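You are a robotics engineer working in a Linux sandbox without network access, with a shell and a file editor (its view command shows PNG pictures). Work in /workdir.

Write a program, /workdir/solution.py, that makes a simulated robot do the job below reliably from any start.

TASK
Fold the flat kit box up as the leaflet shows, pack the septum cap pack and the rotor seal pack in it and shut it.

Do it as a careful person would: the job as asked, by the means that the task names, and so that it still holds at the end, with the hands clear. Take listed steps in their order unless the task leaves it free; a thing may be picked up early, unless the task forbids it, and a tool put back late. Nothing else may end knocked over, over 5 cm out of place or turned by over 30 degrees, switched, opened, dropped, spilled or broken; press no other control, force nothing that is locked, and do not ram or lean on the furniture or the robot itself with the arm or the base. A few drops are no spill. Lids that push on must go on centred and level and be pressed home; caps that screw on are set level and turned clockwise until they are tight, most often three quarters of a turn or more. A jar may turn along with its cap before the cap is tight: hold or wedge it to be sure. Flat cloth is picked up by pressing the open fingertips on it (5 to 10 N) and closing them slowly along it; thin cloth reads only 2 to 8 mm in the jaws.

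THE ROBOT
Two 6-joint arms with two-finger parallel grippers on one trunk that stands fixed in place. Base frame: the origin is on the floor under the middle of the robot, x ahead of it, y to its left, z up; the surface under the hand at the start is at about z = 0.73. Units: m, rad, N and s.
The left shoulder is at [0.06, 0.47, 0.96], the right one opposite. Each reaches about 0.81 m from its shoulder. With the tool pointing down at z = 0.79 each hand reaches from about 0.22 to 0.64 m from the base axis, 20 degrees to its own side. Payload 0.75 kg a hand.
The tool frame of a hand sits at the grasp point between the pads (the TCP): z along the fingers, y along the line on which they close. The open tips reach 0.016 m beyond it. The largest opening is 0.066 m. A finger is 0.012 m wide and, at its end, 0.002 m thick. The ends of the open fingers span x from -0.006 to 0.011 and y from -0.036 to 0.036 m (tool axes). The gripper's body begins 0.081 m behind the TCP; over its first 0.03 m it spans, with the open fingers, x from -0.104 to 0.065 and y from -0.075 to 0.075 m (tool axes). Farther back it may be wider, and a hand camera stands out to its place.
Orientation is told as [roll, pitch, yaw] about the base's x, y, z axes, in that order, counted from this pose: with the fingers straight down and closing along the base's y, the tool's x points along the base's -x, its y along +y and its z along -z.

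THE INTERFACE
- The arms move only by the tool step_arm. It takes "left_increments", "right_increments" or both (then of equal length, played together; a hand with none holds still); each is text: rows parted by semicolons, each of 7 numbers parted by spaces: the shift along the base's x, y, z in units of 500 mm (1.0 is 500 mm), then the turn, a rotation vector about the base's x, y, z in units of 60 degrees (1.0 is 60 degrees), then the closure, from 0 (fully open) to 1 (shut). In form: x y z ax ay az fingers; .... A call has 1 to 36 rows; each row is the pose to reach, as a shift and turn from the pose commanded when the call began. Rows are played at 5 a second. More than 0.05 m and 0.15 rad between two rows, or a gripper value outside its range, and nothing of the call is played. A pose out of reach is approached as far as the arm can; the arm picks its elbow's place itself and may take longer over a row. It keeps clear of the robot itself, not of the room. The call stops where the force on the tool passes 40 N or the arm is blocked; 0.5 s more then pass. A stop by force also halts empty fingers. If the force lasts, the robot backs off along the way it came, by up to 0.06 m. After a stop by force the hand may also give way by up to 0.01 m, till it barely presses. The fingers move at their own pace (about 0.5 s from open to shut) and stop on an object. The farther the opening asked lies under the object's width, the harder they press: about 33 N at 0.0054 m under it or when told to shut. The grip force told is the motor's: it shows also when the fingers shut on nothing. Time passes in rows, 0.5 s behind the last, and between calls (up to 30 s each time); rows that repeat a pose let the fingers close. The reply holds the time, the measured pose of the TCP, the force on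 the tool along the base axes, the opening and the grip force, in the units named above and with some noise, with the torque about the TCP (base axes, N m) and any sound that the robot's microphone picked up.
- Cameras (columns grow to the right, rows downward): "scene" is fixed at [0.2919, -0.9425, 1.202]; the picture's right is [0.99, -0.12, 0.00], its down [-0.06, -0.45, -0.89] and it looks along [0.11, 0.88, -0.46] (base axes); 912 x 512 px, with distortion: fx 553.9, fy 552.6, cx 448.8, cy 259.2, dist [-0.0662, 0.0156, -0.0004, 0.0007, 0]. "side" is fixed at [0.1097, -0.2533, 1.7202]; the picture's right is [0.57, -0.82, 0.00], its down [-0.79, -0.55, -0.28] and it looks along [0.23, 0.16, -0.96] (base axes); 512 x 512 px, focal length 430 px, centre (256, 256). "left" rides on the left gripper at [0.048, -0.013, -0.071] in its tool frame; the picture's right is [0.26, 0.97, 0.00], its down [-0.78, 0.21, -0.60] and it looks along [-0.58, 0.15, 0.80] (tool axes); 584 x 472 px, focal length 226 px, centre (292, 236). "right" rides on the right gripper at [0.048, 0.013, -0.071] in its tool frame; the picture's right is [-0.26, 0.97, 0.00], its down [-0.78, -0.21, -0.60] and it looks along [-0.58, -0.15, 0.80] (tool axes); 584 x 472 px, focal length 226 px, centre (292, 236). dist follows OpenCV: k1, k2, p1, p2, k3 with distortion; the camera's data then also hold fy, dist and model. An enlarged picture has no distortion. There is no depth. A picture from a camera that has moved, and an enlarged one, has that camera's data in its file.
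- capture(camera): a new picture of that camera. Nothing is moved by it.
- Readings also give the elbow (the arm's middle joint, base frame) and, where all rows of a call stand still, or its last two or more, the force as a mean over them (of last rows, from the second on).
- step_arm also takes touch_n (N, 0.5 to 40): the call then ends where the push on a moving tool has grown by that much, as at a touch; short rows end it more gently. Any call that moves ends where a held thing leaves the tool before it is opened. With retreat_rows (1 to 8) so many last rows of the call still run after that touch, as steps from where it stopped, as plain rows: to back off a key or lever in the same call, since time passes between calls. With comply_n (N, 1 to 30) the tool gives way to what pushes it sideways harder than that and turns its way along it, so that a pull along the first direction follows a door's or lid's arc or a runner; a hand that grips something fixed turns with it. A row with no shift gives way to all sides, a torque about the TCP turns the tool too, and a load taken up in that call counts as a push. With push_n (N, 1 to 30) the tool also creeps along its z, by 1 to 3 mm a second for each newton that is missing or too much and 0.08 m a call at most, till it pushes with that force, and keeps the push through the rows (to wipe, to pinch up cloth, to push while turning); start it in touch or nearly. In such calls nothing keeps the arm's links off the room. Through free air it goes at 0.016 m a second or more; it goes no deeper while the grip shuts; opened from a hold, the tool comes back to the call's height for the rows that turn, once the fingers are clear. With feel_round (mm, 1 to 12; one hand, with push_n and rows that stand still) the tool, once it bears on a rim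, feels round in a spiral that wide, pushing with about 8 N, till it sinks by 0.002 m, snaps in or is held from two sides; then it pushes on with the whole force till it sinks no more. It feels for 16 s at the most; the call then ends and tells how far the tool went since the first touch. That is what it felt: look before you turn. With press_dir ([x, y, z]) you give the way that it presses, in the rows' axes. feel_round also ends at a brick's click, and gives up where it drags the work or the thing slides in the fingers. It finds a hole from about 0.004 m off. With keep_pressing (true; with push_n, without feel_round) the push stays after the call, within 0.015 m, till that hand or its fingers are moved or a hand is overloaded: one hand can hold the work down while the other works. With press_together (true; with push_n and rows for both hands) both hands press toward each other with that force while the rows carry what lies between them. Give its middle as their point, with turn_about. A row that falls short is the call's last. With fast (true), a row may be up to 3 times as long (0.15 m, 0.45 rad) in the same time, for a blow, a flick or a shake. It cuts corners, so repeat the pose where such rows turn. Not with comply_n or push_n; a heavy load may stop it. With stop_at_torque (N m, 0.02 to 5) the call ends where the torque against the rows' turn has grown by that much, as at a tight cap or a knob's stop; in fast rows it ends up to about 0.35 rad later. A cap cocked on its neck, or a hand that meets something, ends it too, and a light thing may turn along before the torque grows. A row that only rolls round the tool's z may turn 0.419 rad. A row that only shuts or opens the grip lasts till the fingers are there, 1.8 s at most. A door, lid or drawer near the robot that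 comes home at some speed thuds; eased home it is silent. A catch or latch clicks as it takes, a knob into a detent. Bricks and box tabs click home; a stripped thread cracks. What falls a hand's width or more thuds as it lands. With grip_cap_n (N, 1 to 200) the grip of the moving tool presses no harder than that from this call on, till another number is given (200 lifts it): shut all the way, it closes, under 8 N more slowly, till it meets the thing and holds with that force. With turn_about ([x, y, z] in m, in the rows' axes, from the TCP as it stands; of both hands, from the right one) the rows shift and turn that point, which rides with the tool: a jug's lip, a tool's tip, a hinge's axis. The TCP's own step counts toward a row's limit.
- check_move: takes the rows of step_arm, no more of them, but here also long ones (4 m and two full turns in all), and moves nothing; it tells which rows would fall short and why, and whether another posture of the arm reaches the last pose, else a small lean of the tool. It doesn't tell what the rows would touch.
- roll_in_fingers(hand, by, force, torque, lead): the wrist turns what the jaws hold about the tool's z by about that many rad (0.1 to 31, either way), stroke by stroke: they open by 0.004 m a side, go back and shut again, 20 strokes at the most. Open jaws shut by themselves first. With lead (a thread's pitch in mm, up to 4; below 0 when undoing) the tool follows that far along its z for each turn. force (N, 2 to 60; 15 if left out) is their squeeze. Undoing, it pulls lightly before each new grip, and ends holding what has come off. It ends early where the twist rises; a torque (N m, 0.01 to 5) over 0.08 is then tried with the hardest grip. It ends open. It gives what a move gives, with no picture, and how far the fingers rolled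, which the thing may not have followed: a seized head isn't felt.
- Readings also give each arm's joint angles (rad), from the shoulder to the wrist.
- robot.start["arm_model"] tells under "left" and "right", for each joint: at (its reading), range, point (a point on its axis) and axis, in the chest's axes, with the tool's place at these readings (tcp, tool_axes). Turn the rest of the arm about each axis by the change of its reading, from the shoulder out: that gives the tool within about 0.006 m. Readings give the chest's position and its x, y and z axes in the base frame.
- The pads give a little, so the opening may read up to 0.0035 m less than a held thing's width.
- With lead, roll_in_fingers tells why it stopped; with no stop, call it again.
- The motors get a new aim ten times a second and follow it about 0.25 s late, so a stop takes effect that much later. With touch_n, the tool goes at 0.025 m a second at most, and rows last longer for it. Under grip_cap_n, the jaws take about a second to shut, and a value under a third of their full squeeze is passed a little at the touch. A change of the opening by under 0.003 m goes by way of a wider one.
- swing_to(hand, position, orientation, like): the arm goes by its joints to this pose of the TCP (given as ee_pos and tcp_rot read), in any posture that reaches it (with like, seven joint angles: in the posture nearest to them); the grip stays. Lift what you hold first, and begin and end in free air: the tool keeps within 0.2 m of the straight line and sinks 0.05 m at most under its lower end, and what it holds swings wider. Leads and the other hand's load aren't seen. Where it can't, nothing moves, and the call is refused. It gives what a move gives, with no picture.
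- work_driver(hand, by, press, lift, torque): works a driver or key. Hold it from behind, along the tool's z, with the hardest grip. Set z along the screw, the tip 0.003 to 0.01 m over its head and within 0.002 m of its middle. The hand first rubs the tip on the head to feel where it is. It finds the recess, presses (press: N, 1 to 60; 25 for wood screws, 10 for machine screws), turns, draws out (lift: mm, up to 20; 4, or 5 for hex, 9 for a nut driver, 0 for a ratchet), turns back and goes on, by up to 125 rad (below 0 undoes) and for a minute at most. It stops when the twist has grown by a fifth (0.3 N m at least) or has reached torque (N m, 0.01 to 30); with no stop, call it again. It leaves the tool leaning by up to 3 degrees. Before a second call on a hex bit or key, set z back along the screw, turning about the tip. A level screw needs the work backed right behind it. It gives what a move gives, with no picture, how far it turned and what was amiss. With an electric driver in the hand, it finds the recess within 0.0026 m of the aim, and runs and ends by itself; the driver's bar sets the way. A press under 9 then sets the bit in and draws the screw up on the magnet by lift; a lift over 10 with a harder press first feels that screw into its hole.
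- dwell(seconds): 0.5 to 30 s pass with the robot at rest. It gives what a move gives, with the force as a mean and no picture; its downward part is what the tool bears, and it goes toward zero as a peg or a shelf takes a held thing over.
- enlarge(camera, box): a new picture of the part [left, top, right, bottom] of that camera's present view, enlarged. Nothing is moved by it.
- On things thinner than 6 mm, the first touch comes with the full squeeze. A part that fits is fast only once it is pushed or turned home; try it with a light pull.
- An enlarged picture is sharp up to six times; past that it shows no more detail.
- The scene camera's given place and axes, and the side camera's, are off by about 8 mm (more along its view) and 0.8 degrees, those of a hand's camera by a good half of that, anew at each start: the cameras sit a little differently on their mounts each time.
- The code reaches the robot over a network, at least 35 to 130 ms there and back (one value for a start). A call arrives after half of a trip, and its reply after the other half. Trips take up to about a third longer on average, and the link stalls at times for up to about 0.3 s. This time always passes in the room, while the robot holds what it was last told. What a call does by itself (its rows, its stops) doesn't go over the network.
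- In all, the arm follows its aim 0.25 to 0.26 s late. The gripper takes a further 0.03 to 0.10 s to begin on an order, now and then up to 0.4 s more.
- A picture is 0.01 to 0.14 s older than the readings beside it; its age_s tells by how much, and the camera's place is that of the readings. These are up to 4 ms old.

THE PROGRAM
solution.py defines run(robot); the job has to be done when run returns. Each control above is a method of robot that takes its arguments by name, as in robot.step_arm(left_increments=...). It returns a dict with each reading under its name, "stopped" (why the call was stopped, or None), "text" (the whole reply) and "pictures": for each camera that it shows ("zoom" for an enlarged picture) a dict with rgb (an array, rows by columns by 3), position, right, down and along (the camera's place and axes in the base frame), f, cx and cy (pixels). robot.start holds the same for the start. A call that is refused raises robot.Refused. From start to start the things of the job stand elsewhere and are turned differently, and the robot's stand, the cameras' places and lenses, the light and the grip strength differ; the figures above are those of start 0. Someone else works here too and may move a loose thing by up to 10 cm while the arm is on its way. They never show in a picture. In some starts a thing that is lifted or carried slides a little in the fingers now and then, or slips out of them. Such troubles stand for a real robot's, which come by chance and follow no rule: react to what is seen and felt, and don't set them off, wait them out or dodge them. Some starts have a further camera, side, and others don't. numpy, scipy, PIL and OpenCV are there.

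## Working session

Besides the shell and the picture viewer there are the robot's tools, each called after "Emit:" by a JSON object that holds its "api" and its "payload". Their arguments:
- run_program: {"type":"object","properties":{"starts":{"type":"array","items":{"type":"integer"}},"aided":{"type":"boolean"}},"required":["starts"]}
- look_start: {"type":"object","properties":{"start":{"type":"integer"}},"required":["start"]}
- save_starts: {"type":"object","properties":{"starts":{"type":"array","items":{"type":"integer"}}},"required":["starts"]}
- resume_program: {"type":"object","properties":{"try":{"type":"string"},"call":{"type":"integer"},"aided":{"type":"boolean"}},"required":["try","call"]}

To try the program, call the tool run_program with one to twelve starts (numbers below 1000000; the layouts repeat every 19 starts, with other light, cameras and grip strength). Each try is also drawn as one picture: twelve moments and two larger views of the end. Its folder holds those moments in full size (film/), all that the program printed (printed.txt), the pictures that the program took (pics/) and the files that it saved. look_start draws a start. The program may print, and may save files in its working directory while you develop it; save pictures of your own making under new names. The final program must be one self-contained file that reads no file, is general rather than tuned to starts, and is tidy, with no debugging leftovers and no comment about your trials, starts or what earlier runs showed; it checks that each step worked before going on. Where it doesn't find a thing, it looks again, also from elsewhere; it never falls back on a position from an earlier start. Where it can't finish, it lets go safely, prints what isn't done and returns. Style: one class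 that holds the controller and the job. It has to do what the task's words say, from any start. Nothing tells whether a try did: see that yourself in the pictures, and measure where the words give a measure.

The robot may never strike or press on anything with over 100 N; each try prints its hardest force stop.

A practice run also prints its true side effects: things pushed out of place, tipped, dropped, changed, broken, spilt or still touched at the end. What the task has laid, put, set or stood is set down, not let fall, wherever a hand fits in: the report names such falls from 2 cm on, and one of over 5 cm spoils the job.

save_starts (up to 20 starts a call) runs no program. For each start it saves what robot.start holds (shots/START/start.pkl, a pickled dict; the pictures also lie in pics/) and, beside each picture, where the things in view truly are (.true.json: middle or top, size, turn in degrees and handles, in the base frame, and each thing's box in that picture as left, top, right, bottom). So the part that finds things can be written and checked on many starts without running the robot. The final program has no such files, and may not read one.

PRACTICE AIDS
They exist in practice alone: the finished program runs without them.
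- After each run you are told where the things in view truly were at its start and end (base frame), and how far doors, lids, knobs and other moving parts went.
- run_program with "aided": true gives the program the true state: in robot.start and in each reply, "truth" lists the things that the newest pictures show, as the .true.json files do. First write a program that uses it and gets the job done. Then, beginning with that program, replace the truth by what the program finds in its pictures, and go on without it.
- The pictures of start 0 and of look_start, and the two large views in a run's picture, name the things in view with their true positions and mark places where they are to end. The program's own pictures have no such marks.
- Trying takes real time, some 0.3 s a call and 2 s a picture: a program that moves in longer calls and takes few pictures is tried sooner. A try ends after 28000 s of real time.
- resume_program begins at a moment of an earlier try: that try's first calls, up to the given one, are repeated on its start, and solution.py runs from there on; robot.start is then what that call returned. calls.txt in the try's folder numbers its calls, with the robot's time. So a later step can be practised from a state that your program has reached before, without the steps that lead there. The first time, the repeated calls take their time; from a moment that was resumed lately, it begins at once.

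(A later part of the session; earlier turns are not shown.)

```bash
cd /workdir; cat src/head.py src/packs.py
```

```text
"""Folds the flat kit box, packs it and shuts it.

Lengths are in mm, angles in degrees (joints in rad), forces in N. The world frame is the
robot's base frame with z counted from the table. The box frame lies in the middle of the box's
floor, with x toward the far side wall and y toward the front wall. A "way" is a dict with any
of: p (middle of the fingertips), R (tool axes), gap (opening), force (wrench that the hand is
to exert), speed (mm/s) and rows (least duration).
"""
from collections import Counter
from functools import partial
from itertools import permutations, product

import cv2
import numpy as np
from scipy import ndimage
from scipy.optimize import least_squares
from scipy.spatial.transform import Rotation

HANDS = ("left", "right")
OTHER = {"left": "right", "right": "left"}
TABLE = np.array([0.0, 0.0, 730.0])
UP = np.array([0.0, 0.0, 1.0])

# The arms.
SIDE = {"left": 1, "right": -1}
SHOULDER = {hand: np.array([60.0, 470.0 * SIDE[hand], 230.0]) for hand in HANDS}
UPPER_ARM, FOREARM, ELBOW_OFFSET = np.hypot(300, 60), 300.0, np.arctan2(60, 300)
TIP = np.array([2.5, 0.0, 16.0])                    # fingertips from the TCP
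WRIST_TO_TIP = TIP + [0, 0, 199.7]
TOOL_DOWN = np.diag([-1.0, 1.0, -1.0])
LOWEST = np.array([-3.0, -1.76, 0.4, -3.0, 0.25, -3.0])
HIGHEST = np.array([3.0, 1.17, 3.05, 3.0, 2.15, 3.0])
STIFFNESS = np.array([43, 265, 227, 78, 37, 10.4]) * 1000.0     # N mm / rad
DEAD_BAND = np.array([2, 11, 10, 4, 6, 4]) / 1000.0             # rad lost to friction
OPEN, GAP_STEP = 66.0, 3.25                         # smaller steps would open the jaws first
HAND_HULL = np.array([(x, side * y, -z) for side in (1, -1) for x, y, z in (
    (25, 75, 88), (-25, 75, 88), (25, 75, 125), (-25, 75, 125), (65, 28, 85), (-110, 23, 113))])
REST = {hand: np.array([330.0, 300.0 * SIDE[hand], 220.0]) for hand in HANDS}
PLATFORM_X, PLATFORM_Z = 196.0, 120.0               # the robot's own stand, with a margin
# Likely size of an arm's errors: joint zeros, camera shift and turn, shoulder shift and tilt.
ARM_ERRORS = np.r_[0.03, 0.012, 0.012, [0.05] * 3, [4.0] * 3, [0.008] * 3, [5.0] * 3, [0.008] * 2]

# The blank: for each panel its parent, a point of its hinge, its outward way and its outline.
CARD = 3.0


def mirrored(half):
    return half + [(-x, y) for x, y in half[::-1]]


PANELS = {
    "floor": (None, (0, 0), (0, 0), mirrored([(81.5, -71.7), (81.5, 71.6)])),
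    "front wall": ("floor", (0, 71.6), (0, 1), mirrored([(81.5, 71.6), (83, 78), (83, 119.8)])),
    "wall top": ("front wall", (0, 119.8), (0, 1), mirrored([(78.5, 119.8), (78.5, 126.3)])),
    "inner wall": ("wall top", (0, 126.3), (0, 1), mirrored(
        [(78.5, 126.3), (76, 173), (63, 173), (60.5, 176), (29, 176), (27, 173)])),
    "back wall": ("floor", (0, -71.7), (0, -1), mirrored([(81, -119.5), (81, -71.7)])),
    "lid": ("back wall", (0, -119.5), (0, -1), mirrored([(77, -252.4), (77, -119.5)])),
    "flap": ("lid", (0, -252.4), (0, -1), mirrored([(60, -291), (71.5, -252.4)])),
}
for end, sign in (("far", 1), ("near", -1)):
    for part, parent, hinge, outward, outline in (
        ("side", "floor", (81.5, -32), (1, 0),
         [(81.5, -68.2), (129.3, -68.2), (129.3, 68.2), (81.5, 68.2)]),
        ("front ear", f"{end} side", (106, 68.2), (0, 1),
         [(84.5, 68.2), (127.5, 68.2), (127.5, 108.5), (118, 128), (84.5, 128)]),
        ("back ear", f"{end} side", (106, -68.2), (0, -1),
         [(84.5, -123), (117.5, -123), (127.5, -103), (127.5, -68.2), (84.5, -68.2)]),
        ("wing", "lid", (76.7, -200), (1, 0),
         [(76.7, -245), (116, -230), (116, -169), (108, -153), (100, -141.5), (91, -132),
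          (83, -126.5), (76.7, -126)]),
    ):
        PANELS[f"{end} {part}"] = (parent, (sign * hinge[0], hinge[1]),
                                   (sign * outward[0], outward[1]),
                                   [(sign * x, y) for x, y in outline][::sign])
FRONT = ("front wall", "wall top", "inner wall")
# From hinge to free edge, for the panels that have to be raised off the table.
WIDTH = {"far side": 47.8, "near side": 47.8, "far wing": 39.3, "near wing": 39.3,
         "flap": 38.6, "inner wall": 46.7}

# The packs: length, width and height, and their places in the box.
PACKS = {"septum cap pack": np.array([90, 48, 24]), "rotor seal pack": np.array([78, 42, 22])}
BLOCK = np.array(list(product((-0.5, 0.5), (-0.5, 0.5), (0, 1))))
PACK_PLACE = {"septum cap pack": 30.0, "rotor seal pack": -32.0}
PARKING = np.array(list(product((470.0, 480, 490, 575, 585, 595), range(110, 190, 10),
                                (0, -35, 90, 180, 145, -90))))     # frames for a pack that waits


def sin(angle):
    return np.sin(np.radians(angle))


def cos(angle):
    return np.cos(np.radians(angle))


def rotation(vector):
    return cv2.Rodrigues(np.array(vector, float))[0]


def rotation_vector(matrix):
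    return Rotation.from_matrix(matrix).as_rotvec()


def about_z(rad):
    c, s = np.cos(rad), np.sin(rad)
    return np.array([[c, -s, 0], [s, c, 0], [0, 0, 1]])


def about_y(rad):
    c, s = np.cos(rad), np.sin(rad)
    return np.array([[c, 0, s], [0, 1, 0], [-s, 0, c]])


def yawed(angle):
    return about_z(np.radians(angle))


def placed(frame, points):
    """Points of a frame (x, y, yaw) on the table, in the world."""
    return np.asarray(points, float) @ yawed(frame[2]).T + [frame[0], frame[1], 0]


def within(frame, points):
    """x and y of points of the world, in a frame on the table."""
    return (np.asarray(points)[..., :2] - frame[:2]) @ yawed(frame[2])[:2, :2]


def lattice(*ranges):
    return np.stack(np.meshgrid(*ranges, indexing="ij"), -1).reshape(-1, len(ranges))


def footprint(name, frame, margin=0):
    """The corners of a pack that lies at the frame."""
    return placed(frame, lattice((-1, 1), (-1, 1), [0]) * (PACKS[name] / 2 + margin))


def raised(way, height):
    return dict(way, p=way["p"] + height * UP)


def carried(way, frame, goal):
    """The way as it is once the frame has gone to the goal and taken it along."""
    turn = yawed(goal[2] - frame[2])
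    return dict(way, p=turn @ (way["p"] - [*frame[:2], 0]) + [*goal[:2], 0], R=turn @ way["R"])


def between(keys, step):
    """Tuples of values from key to key, at most a step apart."""
    keys = np.array(keys, float)
    values = [keys[0]]
    for a, b in zip(keys, keys[1:]):
        values += list(np.linspace(a, b, int(np.ceil(np.abs(b - a).max() / step)) + 1)[1:])
    return values


def as_text(rows):
    return ";".join(" ".join(f"{value:.5f}" for value in row) for row in rows)


def free_edge(width, angle):
    """Lower corner of a raised panel's free edge: distance beyond the hinge, and height."""
    return np.array([width * cos(angle) + CARD / 2 * sin(angle),
                     width * sin(angle) + CARD / 2 * (1 - cos(angle))])


def forward(hand, q, errors=np.zeros(17)):
    """Fingertip place and tool axes at these joint readings."""
    q, turn = q + errors[:6], -SIDE[hand]
    waist = about_z(turn * q[0])
    forearm = waist @ about_y(q[1] + q[2])
    R = forearm @ about_z(turn * q[3]) @ about_y(q[4]) @ about_z(turn * q[5])
    p = (waist @ about_y(q[1] + ELBOW_OFFSET)[:, 2] * UPPER_ARM + forearm[:, 2] * FOREARM
         + R @ WRIST_TO_TIP)
    tilt = rotation([*errors[15:17], 0])
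    return SHOULDER[hand] + errors[12:15] + tilt @ p, tilt @ R


def inverse(hand, p, R, errors):
    """Joint readings for this fingertip place and these tool axes; None if out of reach."""
    tilt, turn = rotation([*errors[15:17], 0]), -SIDE[hand]
    R = tilt.T @ R
    wrist = tilt.T @ (p - errors[12:15] - SHOULDER[hand]) - R @ WRIST_TO_TIP
    c = (wrist @ wrist - UPPER_ARM ** 2 - FOREARM ** 2) / (2 * UPPER_ARM * FOREARM)
    if abs(c) > 1:
        return None
    bend, waist = np.arccos(c), np.arctan2(wrist[1], wrist[0])
    upper = (np.arctan2(np.hypot(*wrist[:2]), wrist[2])
             - np.arctan2(FOREARM * np.sin(bend), UPPER_ARM + FOREARM * c))
    M = (about_z(waist) @ about_y(upper + bend)).T @ R
    return np.array([turn * waist, upper - ELBOW_OFFSET, bend + ELBOW_OFFSET,
                     turn * np.arctan2(M[1, 2], M[0, 2]), np.arccos(np.clip(M[2, 2], -1, 1)),
                     turn * np.arctan2(M[2, 1], -M[2, 0])]) - errors[:6]


def jacobian(hand, q):
    p, R = forward(hand, q)
    moved = [forward(hand, q + step) for step in np.eye(6) * 1e-5]
    return np.array([np.r_[a - p, rotation_vector(b @ R.T)] for a, b in moved]).T / 1e-5


def sag(q):
    """How far gravity pulls the joints off their aim."""
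    upper, fore = np.sin(q[1] + ELBOW_OFFSET), np.sin(q[1] + q[2])
    return np.array([0, 0.018 * upper + 0.009 * fore, 0.003 * fore, 0, 0, 0])


# ---------------------------------------------------------------------- the packs in pictures

def colours(view):
    """For each pack the pixels that have its colour, even if glare has paled it."""
    light, warm, yellow = cv2.split(view["tone"])
    dark = rise(light, -0.2, -0.7)
    blue = (warm < 0.08) & (yellow < -0.24) & (warm + yellow < -0.22 - 0.3 * dark)
    red = (view["tone"] + view["cast"]) @ np.float32([0, 1, -1.1]) > 0.14 + 0.35 * dark
    return {"septum cap pack": blue, "rotor seal pack": red}


def pack_spots(view, name):
    """Places on the table, within the arms' reach, where the view shows a pack's colour."""
    mask = cv2.morphologyEx(np.uint8(view["colours"][name]), cv2.MORPH_OPEN, np.ones((2, 2)))
    mask = cv2.morphologyEx(mask, cv2.MORPH_CLOSE, np.ones((9, 9)))
    _, _, stats, middles = cv2.connectedComponentsWithStats(mask)
    spots = on_level(view, middles[1:], 14)
    sizes = stats[1:, cv2.CC_STAT_AREA] * np.sum((spots - view["place"]) ** 2, 1) / view["f"] ** 2
    return list(spots[(sizes > 250) & (np.abs(spots[:, :2] - [470, 80]) < [300, 400]).all(1), :2])


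def close_up(view, name, spot):
    """A small view straight at the spot, with a map of how far each pixel speaks for the pack:
    its colour does, and so does a small patch that is neither table nor card, like its label."""
    ahead = np.r_[spot, 12] - view["place"]
    distance = np.linalg.norm(ahead)
    right = np.cross(view["axes"][:, 1], ahead)
    axes = np.column_stack([right, np.cross(ahead, right), ahead])
    close = dict(view, f=0.7 * distance, centre=(80, 80), axes=axes / np.linalg.norm(axes, axis=0))
    rays = np.c_[lattice(*[np.arange(-79.5, 80)] * 2)[:, ::-1], np.full(160 ** 2, close["f"])]
    uv = project(view, view["place"] + rays @ close["axes"].T).reshape(160, 160, 2)
    table, card, known = cv2.split(pixel(view["kinds"], uv))
    own, anyone = (pixel(np.float32(mask), uv) for mask in (
        view["colours"][name], np.logical_or(*view["colours"].values())))
    rest = (1 - anyone) * (known - table - card)
    _, patches, stats, _ = cv2.connectedComponentsWithStats(np.uint8(rest > 0.5), connectivity=4)
    label = rest * ((stats[patches, cv2.CC_STAT_AREA] < 3000) | (patches == 0))
    return dict(close, gain=2 * own - anyone + 0.8 * label - (1 - anyone) * (table + 0.2 * card))


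def fit_pack(closes, spot, sizes):
    """The pose (x, y, yaw) near the spot at which a block of these sizes best covers the pack in
    the close-ups; the sum of what speaks for it; and how clearly the best of them shows it."""
    def outline(close, pose, margin=0):
        corners = placed(pose, BLOCK * (sizes + margin))
        points = np.int32(16 * np.clip(project(close, corners) - 0.5, -999, 999))
        mask = np.zeros(close["gain"].shape, np.uint8)
        return cv2.fillConvexPoly(mask, cv2.convexHull(points), 1, shift=4).view(bool)

    def rate(pose):
        return sum(close["gain"][outline(close, pose)].sum() for close in closes)

    def clearness(close):
        inside, around = outline(close, pose), outline(close, pose, 20) & ~outline(close, pose, 6)
        return (close["gain"][inside].sum() / (inside.sum() + 1)
                - np.maximum(close["gain"][around], 0).sum() / (around.sum() + 1))

    pose = max(lattice(*[range(-24, 25, 12)] * 2, range(-90, 90, 18)) + [*spot, 0], key=rate)
    for step in (8, 6, 4, 3, 2, 1.5, 1, 0.7):
        pose = max(pose + lattice(*[(0, -step, step)] * 3) * [1, 1, 1.3], key=rate)
    return pose, rate(pose), max(map(clearness, closes))


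def find_pack(views, name, expected=None):
    """How clearly the views show a pack, its pose, and whether it lies on its side."""
    views = [dict(view, colours=colours(view)) for view in views]
    spots = [spot for view in views for spot in pack_spots(view, name)]
    best, tried = (0, None, False), []
    for spot in spots + ([] if expected is None or not views else [expected[:2]]):
        if all(np.linalg.norm(spot - other) > 30 for other in tried):
            tried.append(spot)
            closes = [close_up(view, name, spot) for view in views]
            flat, tipped = (fit_pack(closes, spot, PACKS[name][[0, *order]])
                            for order in ((1, 2), (2, 1)))
            on_side = bool(tipped[1] > 1.04 * flat[1] and tipped[2] > max(flat[2], 0.7))
            pose, _, clearness = tipped if on_side else flat
            if clearness > best[0]:
                best = clearness, pose, on_side
    return best
```

```bash
cd /workdir; cat src/looks.py; cat dev/aid.py; cat dev/p3.py
```

```text
    # ------------------------------------------------------------------ looking

    def views(self, cameras, whole=False):
        """New pictures with their cameras' poses. The scene camera's shows the box's
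        surroundings or, if asked, the whole table."""
        views = []
        for camera in cameras:
            if camera in HANDS:
                reply = self.robot.capture(camera=camera)
            else:
                reply = self.robot.enlarge(camera=camera, box=self.framing(whole))
            self.reading = {**self.reading, **reply}
            picture = reply["pictures"][camera if camera in HANDS else "zoom"]
            view, mount, joints = read_picture(picture), given_pose(picture), None
            if view:
                if camera in HANDS:
                    (p, R), joints = self.tcp(camera), self.joints(camera)
                    mount = dict(place=R.T @ (mount["place"] - p) - TIP, axes=R.T @ mount["axes"])
                view.update(camera=camera, mount=mount, joints=joints, slack=PLAY[camera])
                views.append(dict(view, **camera_pose(view, self.errors[camera])))
        return views

    def framing(self, whole):
        """The part of the scene camera's picture that holds the box."""
        picture = self.robot.start["pictures"]["scene"]
        size = np.array(picture["rgb"].shape[1::-1])
        if whole:
            return [0, 0, *size.tolist()]
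        view = dict(given_pose(picture), f=picture["f"], centre=[picture["cx"], picture["cy"]])
        room = [*lattice((-150, 170), (-310, 230), (0, 60)), (0, -150, 190)]
        uv = project(view, placed(self.box, room))
        first = np.clip(uv.min(0), 0, size - 20)
        return [*first.tolist(), *np.clip(uv.max(0), first + 20, size).tolist()]

    def survey(self, attempt):
        """Finds the blank, and on it the errors of both arms and all cameras."""
        self.errors = {camera: 0 * size for camera, size in ERRORS.items()}
        for hand in HANDS if attempt else ():
            self.swing(hand, np.array([270 + 60 * (attempt % 3), 140 * SIDE[hand] - 50, 260]))
        self.box = find_blank(self.views(ERRORS, whole=True))
        for hand in HANDS:
            self.swing(hand, REST[hand])
        sightings = []
        self.sight("scene", sightings)
        for hand in HANDS[::-1]:
            for way in self.viewpoints(hand):
                self.move(hand, *self.route(hand, way, 55))
                self.sight(hand, sightings)
            self.move(hand, *self.route(hand, dict(p=REST[hand], R=TOOL_DOWN, gap=OPEN), 90))
        cameras, box = [seen["camera"] for seen in sightings], self.box
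        if "scene" in cameras and min(map(cameras.count, HANDS)) >= 5:
            self.look()
            self.calibrated = np.abs(self.box - box).max() < 3

    def viewpoints(self, hand):
        """Ways from which the hand's camera sees the flat blank with the wrist turned widely."""
        side = SIDE[hand]
        for x, y, z, lean, azimuth, roll in (
            (0, 0, 150, 10, 50, 0), (-30, 0, 110, 15, 0, 60), (40, 20, 90, 25, 60, 120),
            (20, -50, 80, 25, 130, 70), (-40, -10, 70, 20, 90, -20), (60, -20, 70, 30, 80, -60),
            (-60, 0, 60, 10, 20, 30), (30, 0, 60, 30, 20, 80),
        ):
            p = placed(self.box, [x, 20 + side * (90 - y), z])
            R = (yawed(-side * azimuth) @ about_y(-np.radians(lean))
                 @ yawed(side * (azimuth - roll)) @ TOOL_DOWN)
            for _ in range(30):
                if p[0] > 255 and self.reaches(hand, dict(p=p, R=R)):
                    yield dict(p=p, R=R, gap=OPEN)
                    break
                back = (SHOULDER[hand] - p) * [1, 1, 0]
                distance = np.linalg.norm(back)
                p = p + (10 * back / distance if distance > 480 else [8, 0, 4])

    def sight(self, camera, sightings):
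        """Adds a camera's sighting of the flat blank, and calibrates anew."""
        count = sum(seen["camera"] == camera for seen in sightings)
        slack = ROUGH / (1 + count) ** 1.5 if camera in HANDS else np.repeat([30, 0.03], 3)
        for view in self.views([camera]):
            if seen := sighting(dict(view, slack=slack), self.box):
                sightings.append(seen)
                aims = {hand: self.solve(hand, self.aim[hand]) for hand in HANDS}
                self.box, self.errors = calibrated(sightings, self.box, self.errors)
                for hand, q in aims.items():
                    self.aim[hand]["p"], self.aim[hand]["R"] = forward(hand, q, self.errors[hand])

    def overlook(self, sideways):
        """Views of the box from the scene camera and from the hands that aren't holding it.
        The front wall and the lid are also viewed along their hinges."""
        if self.part == "lid":
            self.holding.clear()
        ys = {"left": max(self.focus, 90 if self.holding else 60),
              "right": min(self.focus, -40 if self.holding else -20)}
        if self.lid_slope() > 12:
            ys["right"] = -200
        free = [hand for hand in HANDS if hand not in self.holding]
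        if free:
            self.play({hand: self.route(hand, self.hover(hand, ys[hand]), 90) for hand in free})
        views = self.views(free + ["scene"])
        hand, y = CHAINS.get(self.part, (None, 0))
        if sideways and hand in free:
            way = self.reachable(hand, (
                [self.pad(hand, x, y + SIDE[hand] * back, 200, 90, OPEN, lean=20)]
                for back in (0, 40, 80, 120) for x in (-110, -80, -50)))[0]
            self.move(hand, *self.route(hand, way, 200))
            views += self.views([hand])
            self.move(hand, *self.route(hand, self.hover(hand, ys[hand]), 200))
        return views

    def look(self, sideways=True):
        """Finds how the box now lies and is folded, and notices packs that have been moved."""
        parts = [self.part] if self.part and (sideways or self.part not in CHAINS) else []
        for attempt in range(4):
            views = self.overlook(sideways)
            known = np.r_[self.box, list(self.fold.values())]
            state, fit = tracked(views, known, parts)
            if fit < 0.55 or fit < self.fit - 0.12:
                fixed = LOCKED if "inner wall" in self.folded else ()
                springy = [part for part in self.folded if part not in fixed]
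                others = [tracked(views, relocated(views, known, parts), parts),
                          tracked(views, state, springy + parts)]
                state, fit = max([(state, fit + 0.03)] + others, key=lambda item: item[1])
            if fit > 0.4:
                self.box, self.fit = state[:3], fit
                self.fold.update(zip(NAMES, state[3:]))
                if np.abs(state - known)[:2].max() < 45:
                    break
            else:
                self.holding.clear()
                self.focus = (0, -120, 100, 0)[attempt]
        else:
            raise RuntimeError("the box is not seen")
        for name in self.loose:
            fit, pose, _ = find_pack(views, name)
            if fit > 0.65:
                self.packs[name] = pose

    def see_pack(self, name):
        """Whether the left hand's camera has the pack in full view; notes how it lies."""
        fit, pose, tipped = find_pack(self.views(["left"]), name, self.packs[name])
        if fit > 0.3:
            self.packs[name], self.tipped[name] = pose, tipped
        return fit > 0.5

    def still_there(self, name):
        """Whether the left hand's camera shows a pack where it was last seen."""
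        fit, pose, _ = find_pack(self.views(["left"]), name, self.packs[name])
        return fit > 0.2 and np.hypot(*(pose - self.packs[name])[:2]) < 12

    def locate(self, name):
        """Finds a pack exactly from just above it; if it isn't there, looks over the table."""
        for outlook in (None, (330, 230), (470, 180), (300, 60), (420, 330), (450, 20)):
            if outlook:
                way = dict(self.lifted("left", np.r_[outlook, 0], TOOL_DOWN, 210), gap=OPEN)
                self.move("left", *self.route("left", way, 210))
                _, self.packs[name], _ = find_pack(self.views(["left", "scene"], whole=True), name)
            for _ in range(3):
                spot = self.packs.get(name)
                if spot is None:
                    break
                self.move("left", *self.route("left", self.over_pack(name), 90))
                clear = self.see_pack(name)
                if np.abs(self.packs[name] - spot)[:2].max() < 20:
                    if clear:
                        return
                    break
        raise RuntimeError(f"the {name} is not seen")

    def over_pack(self, name):
        """The way from which the left hand's camera looks down on a pack."""
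        spot = self.packs[name][:2]
        away = spot - SHOULDER["left"][:2]
        frame = [*spot, np.degrees(np.arctan2(away[1], away[0])) + 90]
        return self.reachable("left", (
            [self.pad("left", 0, back, 100, gap=OPEN, lean=lean, frame=frame)]
            for back in (15, 45, -15, 75) for lean in (15, 25, 5, 35, 45)))[0]
# development harness: the real job class, plus logs (against the truth, if given) and recorded pictures
import numpy as np,pickle,cv2,traceback,os,sys,time
sys.path.insert(0,'/workdir/dev')
np.set_printoptions(precision=1,suppress=True,linewidth=200)
SRC='/workdir/src'
def load(parts=('head','sight','packs','arms','looks','steps')):
    g={}; exec(compile(''.join(open(f'{SRC}/{p}.py').read() for p in parts),'core','exec'),g); return g
CORE=load(); globals().update({k:v for k,v in CORE.items() if k[:2]!='__' and k!='run'})
import box as OB
def wrapped(a,p=360.): return (a+p/2)%p-p/2
TN={n:n.replace('far','left').replace('near','right').replace('wing','lid wing').replace('flap','lid flap') for n in PANELS if n!='floor'}
OLD={n:k for n,t in TN.items() for k,v in OB.TRUE.items() if v==t}
PIV=dict(front=(0,71.6),top=(0,119.8),inner=(0,126.3),back=(0,-71.7),lid=(0,-119.5),side=(81.5,0),bear=(106.2,-68.2),fear=(106.2,68.2),wing=(76.8,-186.4),flap=(0,-252.4))
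SHORT={n:''.join(w[0] for w in n.split()) for n in PANELS}; SHORT.update({'flap':'flap','lid':'lid','front wall':'front','back wall':'back','wall top':'top','inner wall':'in'})
def truth_pose(N):
    A={OLD[n]:N[t]['now'] for n,t in TN.items() if t in N}; F=OB.frames(A); a=[]; b=[]
    for k,v in OB.TRUE.items():
        ch=[]; p=OB.PAN[k][0]
        while p!='base': ch.append(p); p=OB.PAN[p][0]
        if v in N and all(c in A for c in ch):
            p=PIV[k.strip('+-')]; a.append(complex(*(F[k]@[p[0]*(-1 if k[-1]=='-' else 1),p[1],1.5,1])[:2])); b.append(complex(*N[v]['pivot'][:2])*1000)
    t=N['flat kit box']; a=np.array(a+[0]); b=np.array(b+[complex(*t['centre'][:2])*1000])
    r=np.sum((b-b.mean())*np.conj(a-a.mean()))+1e4*np.exp(1j*np.radians(t['yaw']-180)); r/=abs(r); o=b.mean()-r*a.mean()
    return np.array([o.real,o.imag,np.degrees(np.angle(r))])
def gauge(st,pose,true): return np.r_[placed(true,np.r_[within(pose,st),0])[:2],st[2]+true[2]-pose[2]]
class Spy:
    def __init__(s,rb,job): s._rb=rb; s._job=job; s.start=rb.start; s.Refused=rb.Refused
    def __getattr__(s,k):
        f=getattr(s._rb,k)
        def g(**kw): r=f(**kw); s._job.heard(k,kw,r); return r
        return g
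class Logged(KitBoxJob):
    def __init__(s,robot):
        s.T={}; s.n=0; s.shown={}; s.logf=open('log.txt','a'); s.tracef=open('trace.txt','w'); s.tag='survey'; s.t=0; s.fresh={}; s.batch=[]; s.G=None; s.note(robot.start); s.hard=0
        super().__init__(Spy(robot,s))
    def log(s,*a): print(*a,file=s.logf,flush=True); print('#',*a,file=s.tracef,flush=True)
    def note(s,r):
        for t in r.get('truth') or []:
            k=t['name'].replace('flat kit box ','')
            s.T[k]=t
            if r.get('pictures'): s.fresh[k]=t
    def angles(s,T=None): T=T or s.T; return {n:T[t]['now'] for n,t in TN.items() if t in T}
    def changed(s,key,A,lim=1.5):
        P=s.shown.setdefault(key,{}); C={k:v for k,v in A.items() if abs(v-P.get(k,0))>lim}; P.update(C); return C
    def heard(s,k,kw,r):
        s.n+=1; s.note(r); s.t=r.get('time_s',s.t)
        if r.get('pictures'): s.pic=list(r['pictures'].values())[0]
        tx=' | '.join(l for l in r.get('text','').split('\n') if l and not l.startswith(('time_s','left_','right_','chest','left joints','right joints','stops so far')))
        if tx and k not in('capture','enlarge') and 'limit at' not in tx: s.log('   TEXT',s.n,tx[:130])
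    def play(s,paths,**o):
        who=[f.name for f in traceback.extract_stack() if f.filename=='core' and f.name not in('move','play','attempt','<lambda>')][-2:]
        try: return super().play(paths,**o)
        finally:
            R=yawed(s.box[2]); t=s.T.get('flat kit box'); L=f"{s.n} {'/'.join(who)}"
            for h in paths: L+=f" {h[0]} at{(R.T@(s.aim[h]['p']-[*s.box[:2],0])).round().astype(int)} e{(R.T@s.miss(h)).round().astype(int)} dR{np.degrees(R.T@rotation_vector(s.tip(h)[1]@s.aim[h]['R'].T)).round(1)} F{np.linalg.norm(s.reading[h+'_contact_force']):.0f} w{s.width(h):.1f}/{s.aim[h]['gap']:.1f} g{s.reading[h+'_grip_force']:.0f}"
            if t and s.G: L+=f" box{within(s.box,gauge(np.array(t['centre'])*1000,*s.G[::-1])).round().astype(int)}"+(f" tilt{t['tilt']}" if t['tilt'] else '')
            X=' '.join(f'{SHORT[k]}={v:.0f}' for k,v in s.changed('trace',s.angles()).items())
            print(L.replace('[ ','[').replace('  ',' '),X,file=s.tracef,flush=True)
    def views(s,cameras,whole=False):
        V=[]
        for c in cameras:
            for v in super().views([c],whole):
                V.append(v); s.batch.append(dict({k:x for k,x in v.items() if k not in('tone','kinds')},jpg=cv2.imencode('.jpg',s.pic['rgb'],[cv2.IMWRITE_JPEG_QUALITY,96,cv2.IMWRITE_JPEG_SAMPLING_FACTOR,cv2.IMWRITE_JPEG_SAMPLING_FACTOR_444])[1]))
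        return V
    def state(s): return np.r_[s.box,list(s.fold.values())]
    def keep(s,tag,before=None):
        true=None
        if 'flat kit box' in s.fresh and s.G: A=s.angles(s.fresh); true=np.r_[gauge(truth_pose(s.fresh),*s.G[::-1]),[A.get(n,np.nan) for n in NAMES]]
        os.makedirs('looks',exist_ok=True)
        pickle.dump(dict(tag=tag,n=s.n,views=s.batch,before=before,state=s.state(),true=true,T=dict(s.fresh),G=s.G,packs=dict(s.packs),part=s.part,folded=list(s.folded),errors=dict(s.errors),fit=s.fit),open(f'looks/{s.n:04d}.pkl','wb')); s.batch=[]; s.fresh={}
        return true
    def look(s,sideways=True):
        if s.batch: s.keep('misc')
        s.fresh={}; before=s.state(); c=time.process_time()
        try: super().look(sideways)
        finally:
            if not s.G and 'flat kit box' in s.fresh: s.G=(before[:3].copy(),truth_pose(s.fresh))
            nv=len(s.batch); true=s.keep(s.tag,before); st=s.state(); C=s.changed('look',s.fold,3.5); L=' '.join(f'{SHORT[k]}={v:.0f}' for k,v in C.items())
            if true is not None:
                e=st-true; bad=' '.join(f'{n}{e[i]:+.0f}' for i,n in enumerate(['x','y','yaw']+[SHORT[n] for n in NAMES]) if abs(e[i])>(3 if i<3 else 6))
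                if bad: L+=f' (ERR {bad})'
            s.log(f'{s.n} t={s.t:.0f} {s.tag}: {L} q{s.fit*100:.0f}'+(f' v{nv}' if nv>4 else ''),s.box.round(),f'{time.process_time()-c:.1f}s')
    def locate(s,name):
        s.fresh={}
        try: super().locate(name)
        finally:
            t=s.fresh.get(name); p=s.packs.get(name); L=f'   PACK {name[:3]} {None if p is None else p.round().astype(int)}'+' TIPPED'*s.tipped.get(name,0)+(f' v{len(s.batch)}' if len(s.batch)>1 else '')
            if t and s.G and p is not None:
                e=gauge(p,*s.G)-[*np.array(t['centre'][:2])*1000,t['yaw']]; e[2]=wrapped(e[2],180)
                if np.abs(e).max()>3: L+=f' ERR{e.round()}'
            s.log(L); s.keep('locate')
    def still_there(s,name):
        r=super().still_there(name); v=s.batch[-1:]; f=find_pack([dict(v[0],**read_picture(s.pic))],name,s.packs[name]) if v else None
        s.log('   THERE' if r else '   GONE',round(f[0],2),'' if f[1] is None else (f[1]-s.packs[name])[:2].round().astype(int)); s.keep('there'); return r
    def withdraw(s):
        if sys.exc_info()[0]: s.log("   FAIL",s.n,traceback.format_exc().strip().split('\n')[-1].replace('RuntimeError: ','').replace('the force on the tool passed its limit at','').replace('stopped in ','')[:34],'/'.join([f.name for f in traceback.extract_tb(sys.exc_info()[2]) if f.name not in('move','play','attempt')][-3:]))
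        super().withdraw()
    def steps(s):
        for name,*x in super().steps():
            s.tag=name.replace('fold the ','').replace('roll the front wall over and lock it','front'); yield name,*x
    def achieve(s,part,done,action):
        pickle.dump({k:v for k,v in s.__dict__.items() if k not in('robot','logf','tracef','reading','pic','batch')},open(f'state_{s.n:04d}.pkl','wb'))
        r=super().achieve(part,done,action)
        if not r: s.log('NOT DONE',s.tag)
        elif 'shut' in s.tag: s.log('ALL DONE')
        return r
from vis import *
ims=[]
for a in sys.argv[2:]:
    L=getlook(a.split('#')[0]); v=L['views'][int(a.split('#')[1]) if '#' in a else 0]; n=[n for n in PACKS if n[0]==sys.argv[1]][0]
    f=find_pack([v],n); print(L['id'],f); C=colours(v)
    c=close_up(dict(v,colours=C),n,f[1][:2])['gain']
    ims+=[v['rgb'][...,::-1],(np.dstack([C['septum cap pack']*1.0+(1-v['kinds'][...,2])*.3,v['kinds'][...,0]*.5+v['kinds'][...,1],C['rotor seal pack']+v['kinds'][...,1]]).clip(0,1)*255).astype('u1'),np.dstack([(c*127+128).clip(0,255).astype('u1')]*3)]
grid(ims,3,330)
```

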